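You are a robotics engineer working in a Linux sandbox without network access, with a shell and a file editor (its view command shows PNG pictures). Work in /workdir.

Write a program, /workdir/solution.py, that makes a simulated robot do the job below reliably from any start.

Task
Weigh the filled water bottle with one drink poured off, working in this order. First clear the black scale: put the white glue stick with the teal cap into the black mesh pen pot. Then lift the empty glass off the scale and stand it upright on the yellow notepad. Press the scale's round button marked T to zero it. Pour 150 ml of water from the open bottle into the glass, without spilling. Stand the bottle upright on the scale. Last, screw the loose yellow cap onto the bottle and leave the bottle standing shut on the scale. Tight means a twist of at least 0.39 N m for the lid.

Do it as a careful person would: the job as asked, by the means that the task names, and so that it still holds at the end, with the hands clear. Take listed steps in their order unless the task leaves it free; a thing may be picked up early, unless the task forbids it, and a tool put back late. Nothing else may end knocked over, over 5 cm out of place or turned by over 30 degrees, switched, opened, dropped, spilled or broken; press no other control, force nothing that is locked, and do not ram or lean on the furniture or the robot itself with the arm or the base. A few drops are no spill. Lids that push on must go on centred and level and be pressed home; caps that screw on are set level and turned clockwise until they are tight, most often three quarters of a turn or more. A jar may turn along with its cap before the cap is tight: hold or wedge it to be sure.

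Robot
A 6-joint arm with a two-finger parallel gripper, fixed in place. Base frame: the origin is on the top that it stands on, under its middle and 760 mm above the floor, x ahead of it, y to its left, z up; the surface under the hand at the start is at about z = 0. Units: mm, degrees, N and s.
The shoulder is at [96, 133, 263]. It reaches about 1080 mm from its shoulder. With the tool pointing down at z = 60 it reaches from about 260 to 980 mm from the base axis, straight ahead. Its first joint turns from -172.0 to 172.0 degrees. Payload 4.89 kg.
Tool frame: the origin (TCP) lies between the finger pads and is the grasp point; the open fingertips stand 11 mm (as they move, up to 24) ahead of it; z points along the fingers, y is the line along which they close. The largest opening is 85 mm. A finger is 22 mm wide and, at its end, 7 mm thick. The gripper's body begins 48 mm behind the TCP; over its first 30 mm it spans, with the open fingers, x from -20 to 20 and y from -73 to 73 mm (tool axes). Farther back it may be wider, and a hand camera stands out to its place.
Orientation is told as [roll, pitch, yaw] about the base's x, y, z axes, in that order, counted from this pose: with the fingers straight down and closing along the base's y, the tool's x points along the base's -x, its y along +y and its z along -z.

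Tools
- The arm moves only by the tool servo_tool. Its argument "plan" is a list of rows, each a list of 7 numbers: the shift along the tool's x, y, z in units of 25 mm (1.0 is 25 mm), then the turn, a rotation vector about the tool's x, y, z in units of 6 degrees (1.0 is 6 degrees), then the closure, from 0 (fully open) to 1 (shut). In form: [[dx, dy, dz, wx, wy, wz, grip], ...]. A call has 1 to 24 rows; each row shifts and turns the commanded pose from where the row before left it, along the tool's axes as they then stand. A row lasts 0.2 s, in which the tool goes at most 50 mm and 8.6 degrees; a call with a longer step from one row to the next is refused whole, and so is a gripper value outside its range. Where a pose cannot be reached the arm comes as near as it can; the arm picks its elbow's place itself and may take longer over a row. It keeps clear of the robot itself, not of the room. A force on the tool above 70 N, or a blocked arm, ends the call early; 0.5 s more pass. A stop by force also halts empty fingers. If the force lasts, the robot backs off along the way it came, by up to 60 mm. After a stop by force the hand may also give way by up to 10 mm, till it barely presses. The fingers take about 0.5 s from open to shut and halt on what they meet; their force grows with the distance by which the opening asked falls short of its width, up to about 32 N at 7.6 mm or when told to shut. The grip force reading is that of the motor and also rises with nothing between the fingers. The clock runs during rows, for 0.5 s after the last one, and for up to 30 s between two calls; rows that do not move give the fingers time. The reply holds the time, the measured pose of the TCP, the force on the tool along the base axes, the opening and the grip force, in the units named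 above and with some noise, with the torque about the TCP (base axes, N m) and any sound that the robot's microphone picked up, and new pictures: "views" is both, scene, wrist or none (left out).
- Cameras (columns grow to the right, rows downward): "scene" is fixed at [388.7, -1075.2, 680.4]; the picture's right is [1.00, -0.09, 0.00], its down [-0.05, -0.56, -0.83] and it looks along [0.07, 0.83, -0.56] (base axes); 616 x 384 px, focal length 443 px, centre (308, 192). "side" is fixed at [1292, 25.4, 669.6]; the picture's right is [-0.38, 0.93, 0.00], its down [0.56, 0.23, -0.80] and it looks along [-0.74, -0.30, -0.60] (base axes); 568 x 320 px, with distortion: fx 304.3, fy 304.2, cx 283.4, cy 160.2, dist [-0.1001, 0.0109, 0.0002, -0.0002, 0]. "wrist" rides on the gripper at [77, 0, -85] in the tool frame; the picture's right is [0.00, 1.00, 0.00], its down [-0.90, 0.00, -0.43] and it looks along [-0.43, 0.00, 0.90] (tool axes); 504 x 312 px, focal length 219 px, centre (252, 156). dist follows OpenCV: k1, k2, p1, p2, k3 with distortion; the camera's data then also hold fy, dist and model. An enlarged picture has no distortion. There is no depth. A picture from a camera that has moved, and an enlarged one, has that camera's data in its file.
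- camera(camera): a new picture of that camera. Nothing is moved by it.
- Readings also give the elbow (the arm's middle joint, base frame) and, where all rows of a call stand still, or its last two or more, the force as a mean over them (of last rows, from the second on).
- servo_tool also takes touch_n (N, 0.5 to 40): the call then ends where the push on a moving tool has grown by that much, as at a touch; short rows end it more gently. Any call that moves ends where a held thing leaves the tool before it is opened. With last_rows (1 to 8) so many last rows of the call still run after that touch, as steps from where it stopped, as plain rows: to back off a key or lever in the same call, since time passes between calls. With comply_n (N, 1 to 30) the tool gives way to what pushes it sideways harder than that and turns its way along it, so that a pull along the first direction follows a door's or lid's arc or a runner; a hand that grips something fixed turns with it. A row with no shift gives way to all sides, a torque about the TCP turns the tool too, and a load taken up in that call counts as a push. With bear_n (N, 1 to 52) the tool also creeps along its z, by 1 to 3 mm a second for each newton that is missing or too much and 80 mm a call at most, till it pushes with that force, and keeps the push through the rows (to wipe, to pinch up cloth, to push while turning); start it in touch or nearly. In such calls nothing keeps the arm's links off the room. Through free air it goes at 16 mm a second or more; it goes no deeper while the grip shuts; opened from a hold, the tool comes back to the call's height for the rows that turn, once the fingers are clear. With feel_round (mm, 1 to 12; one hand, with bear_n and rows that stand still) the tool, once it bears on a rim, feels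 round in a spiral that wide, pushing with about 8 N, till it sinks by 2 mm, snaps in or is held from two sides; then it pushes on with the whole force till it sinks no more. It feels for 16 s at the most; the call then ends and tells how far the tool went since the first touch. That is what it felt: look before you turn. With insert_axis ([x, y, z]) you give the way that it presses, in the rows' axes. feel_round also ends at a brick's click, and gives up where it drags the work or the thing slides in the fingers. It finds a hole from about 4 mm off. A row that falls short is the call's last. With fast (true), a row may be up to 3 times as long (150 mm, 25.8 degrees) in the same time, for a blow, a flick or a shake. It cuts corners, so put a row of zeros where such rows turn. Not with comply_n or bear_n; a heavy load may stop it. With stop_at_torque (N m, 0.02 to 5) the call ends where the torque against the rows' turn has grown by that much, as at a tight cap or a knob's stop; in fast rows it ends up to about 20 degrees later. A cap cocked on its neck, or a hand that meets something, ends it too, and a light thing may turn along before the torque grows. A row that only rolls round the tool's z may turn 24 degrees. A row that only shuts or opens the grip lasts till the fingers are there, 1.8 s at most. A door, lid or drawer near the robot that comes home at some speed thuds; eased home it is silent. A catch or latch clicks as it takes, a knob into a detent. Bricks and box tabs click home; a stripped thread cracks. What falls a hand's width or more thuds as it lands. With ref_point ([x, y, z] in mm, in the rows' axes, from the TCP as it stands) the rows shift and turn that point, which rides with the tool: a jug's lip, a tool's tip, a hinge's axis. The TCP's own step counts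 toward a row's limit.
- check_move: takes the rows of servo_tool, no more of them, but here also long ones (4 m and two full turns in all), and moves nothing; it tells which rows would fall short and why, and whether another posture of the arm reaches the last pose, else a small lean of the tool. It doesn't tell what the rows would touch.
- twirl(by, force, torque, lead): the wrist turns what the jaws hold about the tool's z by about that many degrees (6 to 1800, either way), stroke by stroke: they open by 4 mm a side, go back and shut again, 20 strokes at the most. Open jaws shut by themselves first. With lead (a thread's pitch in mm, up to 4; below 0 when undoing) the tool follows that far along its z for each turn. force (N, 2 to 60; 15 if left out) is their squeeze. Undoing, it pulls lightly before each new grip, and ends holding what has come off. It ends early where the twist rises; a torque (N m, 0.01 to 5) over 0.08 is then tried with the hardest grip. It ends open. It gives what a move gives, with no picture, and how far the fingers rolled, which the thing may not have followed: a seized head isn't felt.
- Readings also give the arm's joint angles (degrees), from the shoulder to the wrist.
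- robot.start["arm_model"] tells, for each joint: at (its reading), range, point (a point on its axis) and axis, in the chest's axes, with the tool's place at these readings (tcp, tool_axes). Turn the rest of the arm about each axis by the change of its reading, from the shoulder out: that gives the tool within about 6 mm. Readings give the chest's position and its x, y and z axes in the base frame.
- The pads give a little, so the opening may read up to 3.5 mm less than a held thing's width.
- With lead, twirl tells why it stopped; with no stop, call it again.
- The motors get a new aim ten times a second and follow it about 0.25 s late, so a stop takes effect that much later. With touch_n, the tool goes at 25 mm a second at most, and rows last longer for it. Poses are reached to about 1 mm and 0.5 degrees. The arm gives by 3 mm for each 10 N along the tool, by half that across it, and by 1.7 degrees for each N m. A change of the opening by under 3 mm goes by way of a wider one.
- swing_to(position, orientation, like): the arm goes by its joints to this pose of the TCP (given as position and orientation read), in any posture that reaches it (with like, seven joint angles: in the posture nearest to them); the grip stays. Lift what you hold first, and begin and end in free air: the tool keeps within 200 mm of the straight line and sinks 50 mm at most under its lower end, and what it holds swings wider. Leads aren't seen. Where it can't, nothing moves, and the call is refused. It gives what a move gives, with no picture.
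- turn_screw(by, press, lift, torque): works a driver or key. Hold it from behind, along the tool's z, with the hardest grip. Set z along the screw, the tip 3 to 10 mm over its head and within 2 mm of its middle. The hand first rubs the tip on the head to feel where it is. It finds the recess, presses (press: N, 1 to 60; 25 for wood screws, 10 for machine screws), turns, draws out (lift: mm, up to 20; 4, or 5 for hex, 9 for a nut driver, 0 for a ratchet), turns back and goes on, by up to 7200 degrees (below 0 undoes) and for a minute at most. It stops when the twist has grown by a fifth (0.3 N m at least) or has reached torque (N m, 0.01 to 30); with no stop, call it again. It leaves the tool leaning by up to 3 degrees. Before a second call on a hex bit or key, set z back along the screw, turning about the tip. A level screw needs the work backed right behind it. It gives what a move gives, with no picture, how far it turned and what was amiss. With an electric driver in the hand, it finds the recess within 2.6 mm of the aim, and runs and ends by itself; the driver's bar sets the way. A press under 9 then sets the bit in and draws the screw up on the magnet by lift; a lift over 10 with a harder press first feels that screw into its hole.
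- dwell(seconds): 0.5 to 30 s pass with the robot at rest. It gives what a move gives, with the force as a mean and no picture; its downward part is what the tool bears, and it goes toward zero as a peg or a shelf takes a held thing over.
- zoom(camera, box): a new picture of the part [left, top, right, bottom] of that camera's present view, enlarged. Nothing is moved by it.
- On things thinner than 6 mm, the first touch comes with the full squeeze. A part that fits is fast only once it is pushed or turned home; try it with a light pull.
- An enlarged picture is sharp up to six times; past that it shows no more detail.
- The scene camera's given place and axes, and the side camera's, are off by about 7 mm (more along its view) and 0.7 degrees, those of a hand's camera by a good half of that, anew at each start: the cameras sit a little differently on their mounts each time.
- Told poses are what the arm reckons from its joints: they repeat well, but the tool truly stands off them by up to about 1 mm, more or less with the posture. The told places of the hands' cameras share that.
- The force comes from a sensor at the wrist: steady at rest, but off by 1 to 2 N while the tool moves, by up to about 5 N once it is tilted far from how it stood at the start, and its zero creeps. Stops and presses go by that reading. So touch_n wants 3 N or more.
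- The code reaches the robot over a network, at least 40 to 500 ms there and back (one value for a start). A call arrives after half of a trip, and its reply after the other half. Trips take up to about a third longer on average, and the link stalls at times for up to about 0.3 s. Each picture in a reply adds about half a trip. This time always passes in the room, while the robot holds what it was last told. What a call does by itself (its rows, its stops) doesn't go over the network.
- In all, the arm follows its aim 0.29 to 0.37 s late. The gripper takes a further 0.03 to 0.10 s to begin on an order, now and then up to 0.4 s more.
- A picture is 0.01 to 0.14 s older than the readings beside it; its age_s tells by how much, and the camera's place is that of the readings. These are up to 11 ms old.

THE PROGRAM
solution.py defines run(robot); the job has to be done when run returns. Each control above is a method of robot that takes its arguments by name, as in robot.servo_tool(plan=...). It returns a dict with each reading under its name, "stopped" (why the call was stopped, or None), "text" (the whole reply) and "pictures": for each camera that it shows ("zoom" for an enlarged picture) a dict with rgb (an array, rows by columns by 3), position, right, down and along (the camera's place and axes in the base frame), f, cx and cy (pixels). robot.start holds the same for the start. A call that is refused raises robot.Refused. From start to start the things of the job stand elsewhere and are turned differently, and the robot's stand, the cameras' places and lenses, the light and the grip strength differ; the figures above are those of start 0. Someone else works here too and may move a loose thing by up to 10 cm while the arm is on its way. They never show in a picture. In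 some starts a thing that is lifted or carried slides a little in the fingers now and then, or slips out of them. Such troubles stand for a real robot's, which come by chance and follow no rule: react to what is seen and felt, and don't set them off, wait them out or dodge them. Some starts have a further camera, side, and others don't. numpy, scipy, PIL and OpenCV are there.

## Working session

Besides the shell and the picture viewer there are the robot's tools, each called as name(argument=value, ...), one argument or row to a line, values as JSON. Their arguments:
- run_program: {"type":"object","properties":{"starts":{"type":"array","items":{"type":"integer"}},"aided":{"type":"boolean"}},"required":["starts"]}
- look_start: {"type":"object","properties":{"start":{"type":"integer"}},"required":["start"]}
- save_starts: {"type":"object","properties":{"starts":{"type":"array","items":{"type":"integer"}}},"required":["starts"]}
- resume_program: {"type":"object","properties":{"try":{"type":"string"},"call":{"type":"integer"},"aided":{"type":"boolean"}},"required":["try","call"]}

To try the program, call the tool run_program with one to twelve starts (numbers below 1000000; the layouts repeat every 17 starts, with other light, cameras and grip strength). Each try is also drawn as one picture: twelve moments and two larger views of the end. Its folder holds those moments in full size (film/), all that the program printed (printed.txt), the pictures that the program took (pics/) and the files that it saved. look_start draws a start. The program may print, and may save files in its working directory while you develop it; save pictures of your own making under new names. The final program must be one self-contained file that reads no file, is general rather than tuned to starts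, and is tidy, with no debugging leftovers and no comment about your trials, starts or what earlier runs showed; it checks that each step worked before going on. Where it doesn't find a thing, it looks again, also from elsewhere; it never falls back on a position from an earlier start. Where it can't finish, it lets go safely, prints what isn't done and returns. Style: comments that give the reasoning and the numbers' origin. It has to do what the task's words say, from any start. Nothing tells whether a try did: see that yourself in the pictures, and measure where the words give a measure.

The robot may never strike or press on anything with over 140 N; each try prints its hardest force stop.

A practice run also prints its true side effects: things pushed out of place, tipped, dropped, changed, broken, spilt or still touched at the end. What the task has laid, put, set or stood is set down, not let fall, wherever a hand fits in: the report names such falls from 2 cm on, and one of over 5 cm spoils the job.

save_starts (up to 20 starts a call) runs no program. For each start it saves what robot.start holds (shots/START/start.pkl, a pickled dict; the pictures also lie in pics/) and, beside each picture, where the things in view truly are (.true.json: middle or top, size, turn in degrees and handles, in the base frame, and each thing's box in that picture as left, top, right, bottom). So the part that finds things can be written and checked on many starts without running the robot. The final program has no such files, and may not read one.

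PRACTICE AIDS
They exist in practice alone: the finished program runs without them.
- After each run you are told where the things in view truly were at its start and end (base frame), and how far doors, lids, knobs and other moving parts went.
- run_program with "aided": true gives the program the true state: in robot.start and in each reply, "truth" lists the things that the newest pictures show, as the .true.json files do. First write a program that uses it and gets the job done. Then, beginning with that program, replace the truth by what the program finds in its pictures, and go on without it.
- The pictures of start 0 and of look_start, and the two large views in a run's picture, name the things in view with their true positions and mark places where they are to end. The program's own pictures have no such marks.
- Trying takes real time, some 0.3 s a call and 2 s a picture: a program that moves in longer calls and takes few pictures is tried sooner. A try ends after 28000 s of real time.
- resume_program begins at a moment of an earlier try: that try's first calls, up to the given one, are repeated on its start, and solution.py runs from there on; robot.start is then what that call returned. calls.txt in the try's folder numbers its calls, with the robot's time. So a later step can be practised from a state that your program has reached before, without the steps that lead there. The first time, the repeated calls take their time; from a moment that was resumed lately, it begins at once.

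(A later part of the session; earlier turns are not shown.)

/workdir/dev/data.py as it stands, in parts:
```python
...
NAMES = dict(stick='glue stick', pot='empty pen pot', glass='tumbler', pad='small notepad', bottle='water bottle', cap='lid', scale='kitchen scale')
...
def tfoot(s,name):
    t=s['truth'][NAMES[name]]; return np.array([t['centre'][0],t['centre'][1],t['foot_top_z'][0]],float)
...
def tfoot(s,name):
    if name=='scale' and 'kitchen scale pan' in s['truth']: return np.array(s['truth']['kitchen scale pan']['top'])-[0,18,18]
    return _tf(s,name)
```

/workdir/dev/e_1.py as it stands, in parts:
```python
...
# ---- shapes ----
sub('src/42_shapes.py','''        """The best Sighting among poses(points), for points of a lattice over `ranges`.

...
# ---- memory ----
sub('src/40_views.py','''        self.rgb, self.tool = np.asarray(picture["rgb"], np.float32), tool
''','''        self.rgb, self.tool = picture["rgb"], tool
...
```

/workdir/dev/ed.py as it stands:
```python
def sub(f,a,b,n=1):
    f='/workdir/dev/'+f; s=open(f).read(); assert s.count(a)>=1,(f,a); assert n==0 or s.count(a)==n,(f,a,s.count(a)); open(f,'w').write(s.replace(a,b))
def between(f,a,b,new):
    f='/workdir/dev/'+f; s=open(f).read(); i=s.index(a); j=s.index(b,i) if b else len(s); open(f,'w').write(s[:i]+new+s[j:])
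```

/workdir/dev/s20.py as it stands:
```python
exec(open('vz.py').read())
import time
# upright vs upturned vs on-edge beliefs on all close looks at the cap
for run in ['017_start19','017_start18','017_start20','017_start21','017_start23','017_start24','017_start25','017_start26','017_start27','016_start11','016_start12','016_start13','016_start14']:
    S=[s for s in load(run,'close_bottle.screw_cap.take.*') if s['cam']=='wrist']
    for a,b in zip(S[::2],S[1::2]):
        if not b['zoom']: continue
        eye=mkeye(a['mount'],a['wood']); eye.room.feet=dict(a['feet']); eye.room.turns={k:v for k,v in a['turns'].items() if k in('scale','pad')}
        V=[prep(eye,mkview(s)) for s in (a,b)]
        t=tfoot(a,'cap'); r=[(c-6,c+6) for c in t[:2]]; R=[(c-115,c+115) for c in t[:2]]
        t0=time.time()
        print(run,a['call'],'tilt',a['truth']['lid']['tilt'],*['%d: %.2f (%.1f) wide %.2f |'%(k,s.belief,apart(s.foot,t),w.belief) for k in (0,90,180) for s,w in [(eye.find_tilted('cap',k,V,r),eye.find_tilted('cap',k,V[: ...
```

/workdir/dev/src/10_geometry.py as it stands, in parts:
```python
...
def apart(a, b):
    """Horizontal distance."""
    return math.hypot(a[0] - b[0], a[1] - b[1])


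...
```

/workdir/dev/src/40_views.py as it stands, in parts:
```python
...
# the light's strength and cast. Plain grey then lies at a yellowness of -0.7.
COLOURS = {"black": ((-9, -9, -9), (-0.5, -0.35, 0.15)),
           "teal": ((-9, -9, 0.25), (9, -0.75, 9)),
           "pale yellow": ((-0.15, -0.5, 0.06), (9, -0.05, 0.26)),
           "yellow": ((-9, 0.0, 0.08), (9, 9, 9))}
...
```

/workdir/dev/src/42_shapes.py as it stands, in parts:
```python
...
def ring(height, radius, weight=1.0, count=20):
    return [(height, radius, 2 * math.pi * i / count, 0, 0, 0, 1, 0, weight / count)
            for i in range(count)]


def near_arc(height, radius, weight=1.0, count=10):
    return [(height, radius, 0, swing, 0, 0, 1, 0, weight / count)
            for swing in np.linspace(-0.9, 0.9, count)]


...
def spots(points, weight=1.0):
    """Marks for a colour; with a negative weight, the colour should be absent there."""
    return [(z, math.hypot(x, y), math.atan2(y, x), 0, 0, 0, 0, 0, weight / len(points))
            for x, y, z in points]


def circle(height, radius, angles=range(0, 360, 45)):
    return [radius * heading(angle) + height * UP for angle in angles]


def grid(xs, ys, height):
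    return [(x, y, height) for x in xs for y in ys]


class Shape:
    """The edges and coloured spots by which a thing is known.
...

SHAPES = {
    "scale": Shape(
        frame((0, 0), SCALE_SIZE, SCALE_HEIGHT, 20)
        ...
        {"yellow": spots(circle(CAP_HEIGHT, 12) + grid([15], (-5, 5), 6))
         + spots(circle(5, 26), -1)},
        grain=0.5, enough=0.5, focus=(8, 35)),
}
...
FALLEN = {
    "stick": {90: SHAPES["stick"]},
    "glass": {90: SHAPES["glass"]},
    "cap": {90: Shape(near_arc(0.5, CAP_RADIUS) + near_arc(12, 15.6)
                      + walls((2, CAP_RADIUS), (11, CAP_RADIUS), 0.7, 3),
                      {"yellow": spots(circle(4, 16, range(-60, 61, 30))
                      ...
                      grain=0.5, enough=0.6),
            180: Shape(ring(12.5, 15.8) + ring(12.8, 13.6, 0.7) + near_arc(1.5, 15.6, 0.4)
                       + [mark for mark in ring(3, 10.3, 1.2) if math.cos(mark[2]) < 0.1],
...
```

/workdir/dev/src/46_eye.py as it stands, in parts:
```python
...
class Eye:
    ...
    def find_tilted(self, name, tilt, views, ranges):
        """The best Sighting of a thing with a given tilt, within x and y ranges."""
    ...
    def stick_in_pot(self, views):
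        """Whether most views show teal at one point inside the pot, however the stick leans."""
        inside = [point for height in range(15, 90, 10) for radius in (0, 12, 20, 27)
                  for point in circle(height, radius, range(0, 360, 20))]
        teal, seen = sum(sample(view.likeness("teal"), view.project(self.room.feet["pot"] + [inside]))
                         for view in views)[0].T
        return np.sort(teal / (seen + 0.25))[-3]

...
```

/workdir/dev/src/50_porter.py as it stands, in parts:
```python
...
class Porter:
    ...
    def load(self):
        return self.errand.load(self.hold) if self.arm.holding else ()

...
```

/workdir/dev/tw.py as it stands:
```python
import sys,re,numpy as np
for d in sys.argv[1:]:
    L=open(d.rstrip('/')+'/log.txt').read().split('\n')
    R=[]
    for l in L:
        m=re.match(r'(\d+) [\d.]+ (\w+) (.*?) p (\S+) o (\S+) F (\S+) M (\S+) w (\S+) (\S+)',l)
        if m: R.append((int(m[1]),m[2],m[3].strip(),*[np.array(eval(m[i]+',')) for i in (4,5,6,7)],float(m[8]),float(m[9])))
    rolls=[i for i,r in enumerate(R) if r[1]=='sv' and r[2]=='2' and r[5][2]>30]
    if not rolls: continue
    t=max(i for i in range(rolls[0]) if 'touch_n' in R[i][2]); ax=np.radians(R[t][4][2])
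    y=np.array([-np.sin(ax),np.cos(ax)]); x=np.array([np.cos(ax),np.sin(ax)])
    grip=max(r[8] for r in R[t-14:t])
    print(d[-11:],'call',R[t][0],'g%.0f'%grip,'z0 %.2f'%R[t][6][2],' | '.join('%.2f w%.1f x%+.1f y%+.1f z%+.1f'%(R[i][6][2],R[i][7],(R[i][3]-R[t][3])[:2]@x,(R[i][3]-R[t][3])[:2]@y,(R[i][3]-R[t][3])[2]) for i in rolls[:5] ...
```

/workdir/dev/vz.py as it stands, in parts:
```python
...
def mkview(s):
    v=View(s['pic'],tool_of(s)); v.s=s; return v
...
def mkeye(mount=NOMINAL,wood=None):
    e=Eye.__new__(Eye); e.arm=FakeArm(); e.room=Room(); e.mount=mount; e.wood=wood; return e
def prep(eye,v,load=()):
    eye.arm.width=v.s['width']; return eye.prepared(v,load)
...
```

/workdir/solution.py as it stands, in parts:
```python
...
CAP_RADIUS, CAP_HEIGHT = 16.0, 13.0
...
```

```bash
cd /workdir/dev; cat > e_2.py <<'E'
from ed import *
sub('src/40_views.py','''COLOURS = {"black": ((-9, -9, -9), (-0.5, -0.35, 0.15)),
''','''COLOURS = {"black": ((-9, -9, -9), (-0.5, -0.35, 0.15)),
           "dark": ((-9, -9, -9), (-0.55, 9, 9)),
''')
sub('src/42_shapes.py','''         + spots(circle(5, 26), -1)},
        grain=0.5, enough=0.5, focus=(8, 35)),''','''         + spots(circle(5, 26), -1), "dark": spots(CAP_FAR_SIDE, -0.6)},
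        grain=0.5, enough=0.5, focus=(8, 35)),''')
sub('src/42_shapes.py','''SHAPES = {
''','''# Here an upright cap shows its lit top, and an upturned one the shade of its inner wall.
CAP_FAR_SIDE = circle(CAP_HEIGHT, 8, range(140, 221, 20))

SHAPES = {
''')
between('src/42_shapes.py','            180: Shape(','WATER = ','''            180: Shape(ring(12.5, 15.4) + ring(12.5, 13.8) + near_arc(1.5, 15, 0.4)
                       + ring(2, 9.9, 0.7, 12),
                       {"yellow": spots(circle(CAP_HEIGHT, 15) + grid([15], (-5, 5), 6))
                        + spots(circle(5, 26), -1) + spots(grid((-5, -1), (-4, 4), 2), -0.5),
                        "dark": spots(CAP_FAR_SIDE, 0.6)},
                       grain=0.5, enough=0.5)},
}

''')
E
python3 e_2.py; python3 s20.py | cut -c1-140 | head -18; cat > s23.py <<'E'
exec(open('vz.py').read())
import time
def surveys(run):
    S=[s for s in load(run,'.*views_along') if s['cam']=='wrist']
    groups=[[S[0]]]
    for a,b in zip(S,S[1:]):
        if b['call']-a['call']>8 or (abs(b['pose'][0][0]-740)<4 and abs(b['pose'][0][1]+343)<5): groups.append([])
        groups[-1].append(b)
    return groups
for run in sys.argv[1:] if (sys:=__import__('sys')) else []:
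    G=surveys(run); last=load(run,'.*check')[-1]
    for g in G[1:]:
        g=g[:11]; a=g[-1]
        eye=mkeye(a['mount'],a['wood']); eye.room.feet=dict(a['feet']); eye.room.turns={k:v for k,v in a['turns'].items() if k in('scale','pad')}
        V=[prep(eye,mkview(s)) for s in g]
        print(run,a['call'],'in pot %.2f'%eye.stick_in_pot(V))
        for name in FALLEN:
            T=a['truth'][NAMES[name]]; t=tfoot(a,name); t0=time.time()
            print('   ',name,T['centre'],'tilt',T['tilt'],'yaw',T['yaw'],*['| %d: %.2f (%.1f) %s'%(k,s.belief,apart(s.foot,t),s.turn and round(s.turn)) for k in (0,*FALLEN[name]) for s in [eye.find_tilted(name,k,V,[(c-150,c+150) for c in t[:2]])]],'%.1fs'%(time.time()-t0))
E
python3 s23.py 017_start19 017_start22
```

```text
017_start19 175 tilt 0 0: 2.12 (0.5) wide 1.88 | 90: 0.90 (4.1) wide 0.92 | 180: 1.26 (1.8) wide 1.11 | 0.6s
017_start19 178 tilt 0 0: 2.03 (0.6) wide 1.89 | 90: 0.72 (5.8) wide 0.61 | 180: 1.40 (2.1) wide 1.30 | 0.6s
017_start19 215 tilt 180 0: 1.37 (6.2) wide 1.18 | 90: 0.79 (4.0) wide 0.73 | 180: 1.89 (0.8) wide 1.50 | 0.6s
017_start19 218 tilt 180 0: 1.43 (6.4) wide 1.20 | 90: 0.91 (4.2) wide 0.88 | 180: 1.91 (1.5) wide 1.73 | 0.6s
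017_start19 272 tilt 180 0: 1.40 (5.2) wide 1.18 | 90: 0.85 (3.3) wide 0.74 | 180: 1.82 (0.4) wide 1.51 | 0.5s
017_start19 275 tilt 180 0: 1.33 (6.7) wide 1.14 | 90: 0.88 (3.6) wide 0.80 | 180: 2.01 (0.9) wide 1.79 | 0.6s
017_start19 331 tilt 180 0: 1.46 (5.9) wide 1.23 | 90: 0.74 (4.2) wide 0.67 | 180: 1.95 (1.1) wide 1.67 | 0.6s
017_start19 334 tilt 180 0: 1.35 (6.6) wide 1.17 | 90: 0.88 (3.4) wide 0.82 | 180: 2.02 (1.0) wide 1.81 | 0.6s
017_start18 138 tilt 0 0: 2.03 (0.3) wide 1.81 | 90: 0.87 (4.0) wide 0.84 | 180: 1.28 (1.7) wide 1.11 | 0.5s
017_start18 141 tilt 0 0: 1.99 (0.9) wide 1.81 | 90: 0.73 (5.8) wide 0.65 | 180: 1.34 (2.2) wide 1.27 | 0.6s
017_start20 137 tilt 0 0: 1.98 (0.8) wide 1.76 | 90: 0.84 (4.8) wide 0.80 | 180: 1.28 (2.1) wide 1.17 | 0.6s
017_start20 140 tilt 0 0: 1.91 (0.7) wide 1.71 | 90: 0.68 (6.5) wide 0.58 | 180: 1.36 (2.0) wide 1.30 | 0.6s
017_start21 132 tilt 0 0: 2.12 (0.8) wide 1.84 | 90: 0.82 (4.7) wide 0.76 | 180: 1.32 (1.0) wide 1.17 | 0.5s
017_start21 135 tilt 0 0: 1.97 (0.6) wide 1.74 | 90: 0.58 (7.9) wide 0.55 | 180: 1.42 (1.3) wide 1.30 | 0.6s
017_start23 131 tilt 0 0: 2.02 (0.3) wide 1.75 | 90: 0.86 (3.9) wide 0.84 | 180: 1.20 (1.6) wide 1.04 | 0.5s
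017_start23 134 tilt 0 0: 1.90 (0.5) wide 1.71 | 90: 0.65 (8.6) wide 0.54 | 180: 1.37 (1.6) wide 1.28 | 0.6s
017_start24 137 tilt 0 0: 2.08 (0.7) wide 1.78 | 90: 0.95 (4.5) wide 0.93 | 180: 1.18 (2.3) wide 1.07 | 0.5s
017_start24 140 tilt 0 0: 2.15 (1.0) wide 1.82 | 90: 1.06 (9.5) wide 0.96 | 180: 1.15 (2.5) wide 1.08 | 0.6s
017_start19 94 in pot 0.97
    stick [937.0, -316.0, 53.0] tilt 0 yaw -151.0 | 0: 1.56 (2.4) None | 90: 0.62 (19.4) 15 2.2s
    glass [594.0, -349.0, 64.0] tilt 0 yaw -180.0 | 0: 2.08 (0.7) None | 90: 0.82 (145.1) 179 9.9s
    cap [230.0, -340.0, 7.0] tilt 0 yaw 0.0 | 0: 1.68 (0.7) None | 90: 0.77 (6.5) 198 | 180: 1.03 (1.6) None 3.8s
017_start19 212 in pot 0.97
    stick [937.0, -316.0, 53.0] tilt 0 yaw -151.0 | 0: 1.58 (2.4) None | 90: 0.63 (18.7) 16 2.1s
    glass [795.0, -293.0, 54.0] tilt 0 yaw -160.0 | 0: 1.72 (0.8) None | 90: 0.87 (28.4) 178 9.4s
    cap [319.0, -298.0, 7.0] tilt 180 yaw -29.0 | 0: 1.75 (0.8) None | 90: 0.85 (3.9) 275 | 180: 1.74 (0.1) None 4.2s
017_start19 269 in pot 0.97
    stick [937.0, -316.0, 53.0] tilt 0 yaw -151.0 | 0: 1.56 (2.8) None | 90: 0.63 (19.4) 16 2.2s
    glass [795.0, -293.0, 54.0] tilt 0 yaw -160.0 | 0: 1.72 (0.7) None | 90: 0.89 (11.0) 177 9.4s
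    cap [384.0, -333.0, 7.0] tilt 180 yaw 18.0 | 0: 1.72 (0.5) None | 90: 0.85 (2.8) 275 | 180: 1.71 (0.3) None 3.9s
017_start19 328 in pot 0.97
    stick [937.0, -316.0, 53.0] tilt 0 yaw -151.0 | 0: 1.56 (2.7) None | 90: 0.63 (20.2) 15 2.2s
    glass [795.0, -293.0, 54.0] tilt 0 yaw -160.0 | 0: 1.74 (0.9) None | 90: 0.90 (28.3) 178 9.7s
    cap [383.0, -334.0, 7.0] tilt 180 yaw 17.0 | 0: 1.71 (0.9) None | 90: 0.86 (3.8) 280 | 180: 1.70 (0.3) None 4.1s
017_start22 77 in pot 0.00
    stick [1005.0, -215.0, 13.0] tilt 90 yaw 117.0 | 0: 0.65 (36.6) None | 90: 1.71 (0.9) 28 2.2s
    glass [624.0, -254.0, 64.0] tilt 0 yaw -36.0 | 0: 1.84 (0.6) None | 90: 1.16 (174.6) 269 9.5s
    cap [230.0, -290.0, 7.0] tilt 0 yaw 0.0 | 0: 2.31 (1.1) None | 90: 1.02 (4.8) 179 | 180: 1.38 (1.1) None 3.7s
017_start22 116 in pot 0.00
    stick [1005.0, -215.0, 13.0] tilt 90 yaw 117.0 | 0: 0.66 (35.8) None | 90: 1.72 (0.5) 27 2.1s
    glass [624.0, -254.0, 64.0] tilt 0 yaw -36.0 | 0: 1.80 (0.6) None | 90: 1.11 (175.0) 270 10.0s
    cap [230.0, -290.0, 7.0] tilt 0 yaw 0.0 | 0: 2.30 (0.8) None | 90: 1.01 (5.3) 178 | 180: 1.37 (1.1) None 3.7s
017_start22 155 in pot 0.00
    stick [1005.0, -215.0, 13.0] tilt 90 yaw 117.0 | 0: 0.66 (35.7) None | 90: 1.70 (0.7) 27 2.1s
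    glass [624.0, -254.0, 64.0] tilt 0 yaw -36.0 | 0: 1.83 (0.6) None | 90: 1.13 (174.5) 269 9.9s
    cap [230.0, -290.0, 7.0] tilt 0 yaw 0.0 | 0: 2.28 (0.8) None | 90: 1.02 (4.4) 173 | 180: 1.37 (1.2) None 3.9s
```

```bash
cd /workdir/dev; python3 tw.py ../runs/016* ../runs/017* | cut -c1-200; grep -v "bottle\|dw pressed" ../runs/019_start25/printed.txt | cut -c1-120 | head -60; grep -n -A14 "touch_n=3.5" ../runs/017_start25/log.txt | tail -32 | cut -c1-150
```

```text
016_start11 call 163 g38 z0 0.02 0.25 w22.8 x-0.4 y-1.2 z-1.1 | 0.39 w23.1 x-1.0 y-1.2 z-1.2 | 0.48 w23.1 x-0.7 y-1.3 z-1.3 | 0.50 w23.1 x-0.2 y-1.8 z-1.3
016_start12 call 158 g40 z0 0.03 0.25 w23.2 x+0.2 y-0.3 z-0.9 | 0.36 w23.2 x-0.5 y-0.0 z-0.9 | 0.51 w23.2 x-0.1 y+0.1 z-1.0 | 0.49 w23.5 x-0.3 y+0.3 z-1.0
016_start14 call 164 g34 z0 0.02 0.19 w23.9 x-0.5 y-3.5 z-2.4 | 0.38 w23.9 x-0.7 y-3.6 z-2.5 | 0.45 w23.9 x-0.7 y-3.2 z-2.7 | 0.42 w24.7 x-1.2 y-3.1 z-2.8
016_start16 call 155 g36 z0 0.01 0.23 w24.1 x-0.5 y-1.1 z-1.7 | 0.29 w23.7 x-0.3 y-1.0 z-1.7 | 0.48 w23.7 x-0.1 y-1.2 z-1.8 | 0.47 w23.1 x-0.4 y-1.2 z-1.8
017_start18 call 164 g32 z0 0.00 0.26 w25.1 x-0.3 y-1.6 z-1.5 | 0.39 w24.8 x-0.1 y-0.6 z-1.4 | 0.50 w25.1 x-0.2 y-0.8 z-1.5 | 0.50 w25.1 x-0.4 y-0.5 z-1.5
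017_start20 call 163 g35 z0 0.01 0.24 w24.8 x-0.4 y-2.9 z-2.3 | 0.40 w25.2 x-0.6 y-3.2 z-2.4 | 0.49 w25.2 x-0.9 y-3.2 z-2.5 | 0.50 w25.2 x-0.8 y-3.2 z-2.6
017_start21 call 158 g34 z0 0.01 0.19 w23.9 x-0.6 y-1.3 z-1.4 | 0.41 w23.9 x-0.7 y-1.5 z-1.5 | 0.52 w24.4 x-0.9 y-1.3 z-1.6 | 0.48 w24.4 x-0.9 y-1.8 z-1.7
017_start23 call 157 g32 z0 0.00 0.24 w24.8 x-1.0 y-1.2 z-1.6 | 0.39 w25.2 x-0.9 y-1.2 z-1.7 | 0.47 w24.8 x-0.6 y-0.8 z-1.8 | 0.46 w25.2 x-1.7 y-1.3 z-1.8
017_start24 call 163 g31 z0 0.02 0.28 w23.9 x-0.6 y-1.8 z-1.6 | 0.41 w23.9 x-0.8 y-1.9 z-1.7 | 0.42 w24.4 x-0.6 y-1.9 z-1.8 | 0.52 w24.4 x-0.6 y-2.1 z-1.8
017_start25 call 162 g39 z0 0.01 0.23 w24.0 x-0.3 y-3.0 z-2.2 | 0.37 w24.0 x-0.4 y-2.8 z-2.3 | 0.41 w23.6 x-1.2 y-2.9 z-2.5 | 0.42 w24.4 x-1.4 y-2.6 z-2.8 | 0.37 w24.8 x-1.6 y-2.8 z-2.8
017_start26 call 158 g34 z0 0.01 0.27 w26.1 x-0.6 y-3.3 z-2.7 | 0.40 w26.1 x-0.9 y-3.5 z-2.8 | 0.49 w26.1 x-0.9 y-3.7 z-2.9 | 0.49 w26.4 x-0.8 y-3.4 z-3.1
017_start27 call 161 g31 z0 -0.02 0.27 w26.4 x+0.1 y-3.2 z-2.7 | 0.40 w26.4 x-0.5 y-3.1 z-2.6 | 0.46 w26.4 x-0.8 y-3.4 z-2.7 | 0.44 w26.4 x-0.5 y-2.8 z-2.7
== opening 18 level 1 zero [-0.04, -0.04, -0.03]
touch p 652.2 -350.4 259.4 o 0.0 0.0 -82.1 F -0.3 -0.1 0.7 M 0.03 -0.04 -0.02 w 18.0 stopped in row 11: t
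turn p 650.1 -351.3 257.1 o 0.1 0.2 -87.6 F -1.3 0.5 64.1 M -0.04 -0.02 0.21 w 20.8 
turn p 650.0 -350.9 257.1 o -0.1 0.1 -93.3 F -0.8 0.6 64.1 M -0.02 -0.05 0.31 w 20.8 
turn p 649.7 -351.0 257.0 o 0.2 0.0 -99.2 F -0.3 1.7 64.4 M 0.07 -0.07 0.44 w 21.1 
turn p 650.0 -351.0 256.9 o -0.1 0.1 -105.3 F 0.6 0.7 61.7 M 0.02 0.07 0.39 w 21.1 
turn p 650.0 -350.8 256.5 o 0.1 0.0 -111.2 F -0.3 0.7 64.2 M 0.05 0.01 0.43 w 21.6 
turn p 649.5 -350.8 256.2 o 0.2 0.2 -117.3 F 0.2 0.6 63.8 M -0.05 -0.06 0.35 w 22.1 
== opening 18 level 0 zero [-0.03, -0.07, -0.02]
touch p 652.7 -349.7 259.2 o 0.0 0.1 -81.8 F -0.6 0.0 1.0 M 0.01 -0.09 -0.01 w 18.0 stopped in row 11: t
turn p 649.0 -350.0 256.5 o 1.3 -0.8 -87.5 F -1.7 0.7 63.5 M 0.19 -0.09 0.3 w 20.4 
turn p 649.0 -350.3 256.1 o 1.4 -0.4 -93.2 F -1.4 2.1 62.8 M 0.15 -0.1 0.33 w 21.1 
turn p 648.5 -349.6 255.8 o 1.8 -0.6 -99.3 F -0.4 0.4 63.7 M 0.1 -0.15 0.27 w 21.6 
turn p 648.3 -349.4 255.4 o 1.9 -0.3 -105.2 F 0.5 0.6 62.7 M 0.01 -0.18 0.25 w 22.3 
turn p 648.9 -349.3 254.0 o 1.8 -0.4 -111.8 F 0.3 0.5 61.2 M 0.06 -0.13 0.09 w 25.2 
turn p 649.0 -349.4 253.3 o 1.8 -0.1 -117.0 F -0.6 0.7 63.0 M -0.05 -0.12 0.36 w 26.8 
== opening 21 level 1 zero [-0.05, -0.04, -0.01]
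touch p 654.4 -351.8 258.8 o -0.1 -0.1 -82.2 F -0.1 0.3 0.7 M -0.03 -0.02 0.0 w 21.1 stopped in row 11: t
turn p 651.5 -352.5 256.9 o -0.3 -0.1 -87.1 F -0.3 0.0 63.8 M 0.0 0.04 0.46 w 24.0 
turn p 651.2 -352.7 256.9 o 0.0 0.0 -93.2 F -0.2 -0.2 63.5 M 0.0 -0.04 0.41 w 24.0 
turn p 651.2 -352.6 256.9 o -0.2 -0.2 -99.0 F 0.4 -1.0 63.7 M 0.02 0.01 0.43 w 24.0 
turn p 651.4 -352.3 256.7 o -0.1 -0.2 -104.9 F -0.9 -0.9 63.2 M 0.03 0.0 0.44 w 24.4 
turn p 651.6 -352.8 256.3 o 0.0 -0.1 -111.1 F -1.7 0.9 63.2 M -0.01 0.01 0.41 w 24.8 
turn p 651.5 -352.5 255.9 o -0.3 -0.1 -117.2 F -0.9 0.2 61.5 M -0.01 0.01 0.38 w 25.2 
== opening 15 level 1 zero [-0.07, -0.02, -0.02]
touch p 655.1 -353.2 259.2 o -0.1 -0.2 -82.2 F -0.4 0.1 0.7 M 0.0 -0.04 0.0 w 14.8 stopped in row 11: t
turn p 655.1 -353.6 257.9 o 0.0 -0.3 -87.0 F 0.3 1.2 65.5 M 0.07 -0.14 0.43 w 16.8 
turn p 656.1 -354.0 258.0 o -0.4 -0.2 -93.1 F 0.3 0.3 63.6 M 0.05 0.16 0.42 w 16.3 
turn p 655.9 -353.9 258.0 o -0.4 -0.3 -99.2 F -0.2 -0.8 63.2 M 0.03 0.12 0.45 w 16.3 
turn p 655.7 -354.2 257.9 o -0.6 0.0 -105.2 F -0.5 -1.0 63.5 M -0.03 0.13 0.43 w 16.8 
turn p 655.3 -353.9 258.1 o 0.4 0.0 -111.3 F -1.7 1.0 63.7 M 0.0 -0.13 0.37 w 16.8 
turn p 655.7 -353.7 258.0 o 0.5 0.0 -117.0 F -0.9 1.8 63.9 M 0.07 -0.15 0.42 w 16.8 
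== opening 18 level 1 zero [-0.05, -0.05, -0.01]
touch p 658.4 -352.9 259.0 o 0.2 -0.4 -82.0 F -0.3 0.2 0.8 M 0.0 -0.01 -0.01 w 18.0 stopped in row 10: t
turn p 658.5 -353.3 257.9 o 0.3 -0.2 -87.1 F 0.0 1.0 63.4 M 0.04 -0.06 0.43 w 19.2 
turn p 658.5 -353.3 257.9 o 0.3 -0.2 -93.1 F 0.3 0.3 63.3 M 0.1 -0.07 0.44 w 19.2 
turn p 658.6 -353.3 257.9 o 0.4 -0.1 -99.1 F 0.2 0.8 63.4 M 0.01 -0.12 0.45 w 19.2 
turn p 659.0 -353.4 257.9 o 0.3 -0.1 -105.1 F -0.2 0.2 63.9 M 0.04 -0.05 0.41 w 19.2 
turn p 658.9 -353.7 257.9 o 0.3 0.0 -111.0 F 0.6 0.2 63.2 M 0.04 -0.08 0.44 w 19.2 
turn p 658.8 -353.7 257.9 o 0.4 -0.1 -117.1 F 1.1 0.5 63.1 M -0.01 -0.15 0.46 w 19.2 
== opening 18 level 1 zero [-0.05, -0.05, -0.01]
touch p 655.1 -352.9 259.2 o 0.4 -0.2 -82.1 F -0.3 0.2 0.5 M -0.02 -0.03 0.0 w 18.4 stopped in row 10: t
turn p 652.9 -353.8 256.9 o 0.1 -0.3 -87.4 F -1.2 1.1 63.4 M 0.08 0.07 0.27 w 20.8 
turn p 652.9 -353.7 256.7 o 0.1 -0.2 -93.3 F -1.2 0.0 61.6 M 0.12 0.1 0.38 w 21.1 
turn p 652.7 -354.2 256.3 o 0.1 0.0 -99.2 F -0.9 0.5 63.5 M 0.05 0.06 0.37 w 22.1 
turn p 652.6 -354.3 255.9 o 0.2 0.2 -105.0 F -1.4 0.0 62.9 M 0.08 0.03 0.3 w 22.8 
turn p 652.5 -354.0 255.1 o 0.2 0.0 -111.4 F -1.1 0.9 60.7 M 0.01 -0.02 0.26 w 23.2 
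turn p 652.5 -353.9 254.3 o -0.4 0.1 -117.7 F -0.5 0.3 62.1 M 0.0 0.03 0.02 w 24.8 
220:162 364.9 sv touch_n=3.5 14 p 651.1,-349.6,259.1 o 0.1,0,-81.7 F -0.2,-0.1,0.7 M 0,-0.04,0.01 w 21.1 0.0 | stopped in row 9: the force on the tool
221-# touch 0.28
222-163 366.1 dw seconds=0.5  p 651.1,-349.5,259.2 o 0.1,0,-81.7 F -0.25,-0.14,0.63 M 0,-0.05,0.01 w 21.1 0.0
223-164 368.0 sv  5 p 651.1,-350.3,258.8 o 0.3,-0.1,-81.7 F -0.53,1.57,13.55 M 0.03,0.04,-0.01 w 21.1 0.3
224-165 369.9 sv  5 p 651.5,-350.2,258.4 o 0.4,-0.3,-81.7 F -2.07,1.99,27.21 M 0.05,0.13,0 w 22.1 2.2
225-166 372.4 sv  5 p 650.6,-350.3,257.6 o 0.4,-0.7,-81.7 F -4.19,0.58,39.81 M 0.11,0.17,-0.01 w 23.6 7.5
226-167 374.2 sv  5 p 649.9,-350.2,257.1 o 0.3,-0.8,-81.7 F -4.79,2.28,51.94 M 0.23,0.18,0 w 23.6 10.2
227-168 376.1 sv  5 p 648.7,-350.3,257.2 o 1,-0.8,-81.7 F -2.41,1.46,60.19 M 0.23,-0.01,-0.02 w 24.0 12.6
228-169 378.0 sv  5 p 648.2,-350,257.2 o 1.4,-0.9,-81.7 F -1.59,0.43,63.8 M 0.23,-0.05,-0.02 w 24.0 13.0
229-170 379.2 sv  2 p 648.1,-349.7,256.9 o 1.6,-0.8,-87 F -1.5,0.4,63.6 M 0.22,-0.12,0.23 w 24.0 13.2
230-171 380.5 dw seconds=0.5  p 648.1,-349.7,256.9 o 1.6,-0.8,-87.2 F -1.52,0.42,63.63 M 0.21,-0.11,0.12 w 24.0 13.1
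231-172 381.8 sv  2 p 648.3,-349.6,256.8 o 1.5,-0.7,-92.9 F -1.9,1.7,63.6 M 0.21,-0.15,0.37 w 24.0 13.9
232-173 383.1 dw seconds=0.5  p 648.2,-349.7,256.8 o 1.8,-0.7,-93.3 F -1.93,1.86,63.81 M 0.22,-0.16,0.16 w 24.0 13.6
233-174 385.0 sv  5 p 648,-349.3,256.8 o 1.9,-0.8,-93.5 F -1.55,0.77,63.86 M 0.19,-0.24,0.04 w 24.0 13.2
234-175 386.3 sv  2 p 648.1,-348.8,256.6 o 1.7,-0.6,-98.6 F -0.4,0,61.9 M 0.1,-0.14,0.41 w 23.6 13.0
--
303:239 492.6 sv touch_n=3.5 5 p 658.5,-355.1,267.2 o 0.3,0,-81.4 F -0.3,0.1,-0.2 M -0.01,-0.06,-0.01 w 31.2 23.4
304:240 495.4 sv touch_n=3.5 14 p 658.7,-354.5,258.9 o -0.3,0.1,-80.9 F 0,0,1.1 M 0.01,-0.01,0.01 w 31.2 23.3 | stopped in row 10: the force on the to
305-# touch 0.08
306-241 496.7 dw seconds=0.5  p 658.7,-354.5,258.9 o -0.3,0.1,-80.9 F -0.13,0.07,0.82 M 0,-0.01,0.01 w 31.2 22.7
307-242 498.6 sv  5 p 658.9,-354.9,258.4 o -0.4,0.1,-80.9 F -1.53,0.61,13.68 M 0.14,0.12,-0.02 w 31.2 23.4
308-243 500.4 sv  5 p 658.7,-355.4,258.2 o -0.4,0,-80.9 F -0.96,0.5,25.41 M 0.18,0.27,0 w 31.2 23.4
309-244 502.3 sv  5 p 657.1,-354.9,237.4 o -0.3,0.2,-80.9 F -2.3,0.21,20.46 M 0.03,-0.01,0.01 w 31.2 23.0
310-245 504.1 sv  5 p 657.3,-355.4,236.7 o 0,-0.1,-80.9 F -1.07,-0.22,11.3 M 0.1,-0.03,0.01 w 31.2 23.8
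311-246 506.0 sv  5 p 657.7,-355.7,232.8 o -0.1,-0.2,-80.8 F -0.96,0.52,18.86 M 0.02,0.06,0.05 w 33.1 21.8
312-247 507.9 sv  5 p 656.2,-355.9,222.1 o -0.4,-0.1,-80.9 F -1.77,-0.24,12.03 M 0.02,0.15,0.05 w 34.8 15.3
313-248 509.2 sv  5 p 656.3,-356.5,220.1 o -0.4,-0.3,-80.8 F -1.3,-0.2,0.6 M 0,-0.04,-0.01 w 35.2 11.8 | stopped in row 3: the held thing left the too
314-#   moved lid [660.0, -338.0, 228.0] -> [665.0, -336.0, 228.0] tilt 1 yaw -172.0
315-249 511.1 sv  5 p 655.8,-357.8,220.1 o 0,-0.4,-80.8 F -2.28,-0.87,12.55 M 0.08,-0.09,-0.01 w 35.2 11.4
316-250 513.0 sv  5 p 655.6,-359.3,219.7 o 0.3,-0.5,-80.8 F -3.21,-1.27,24.37 M 0.18,-0.09,0 w 35.2 10.7
317-251 514.9 sv  5 p 655.1,-360.2,219.5 o 0.8,-0.6,-80.9 F -4.57,-1.42,38.24 M 0.27,-0.21,0 w 35.2 11.5
318-252 516.8 sv  5 p 653.6,-361.3,219 o 1.1,-0.7,-80.8 F -5.37,-0.89,50.09 M 0.34,-0.29,0.03 w 35.2 12.1
```

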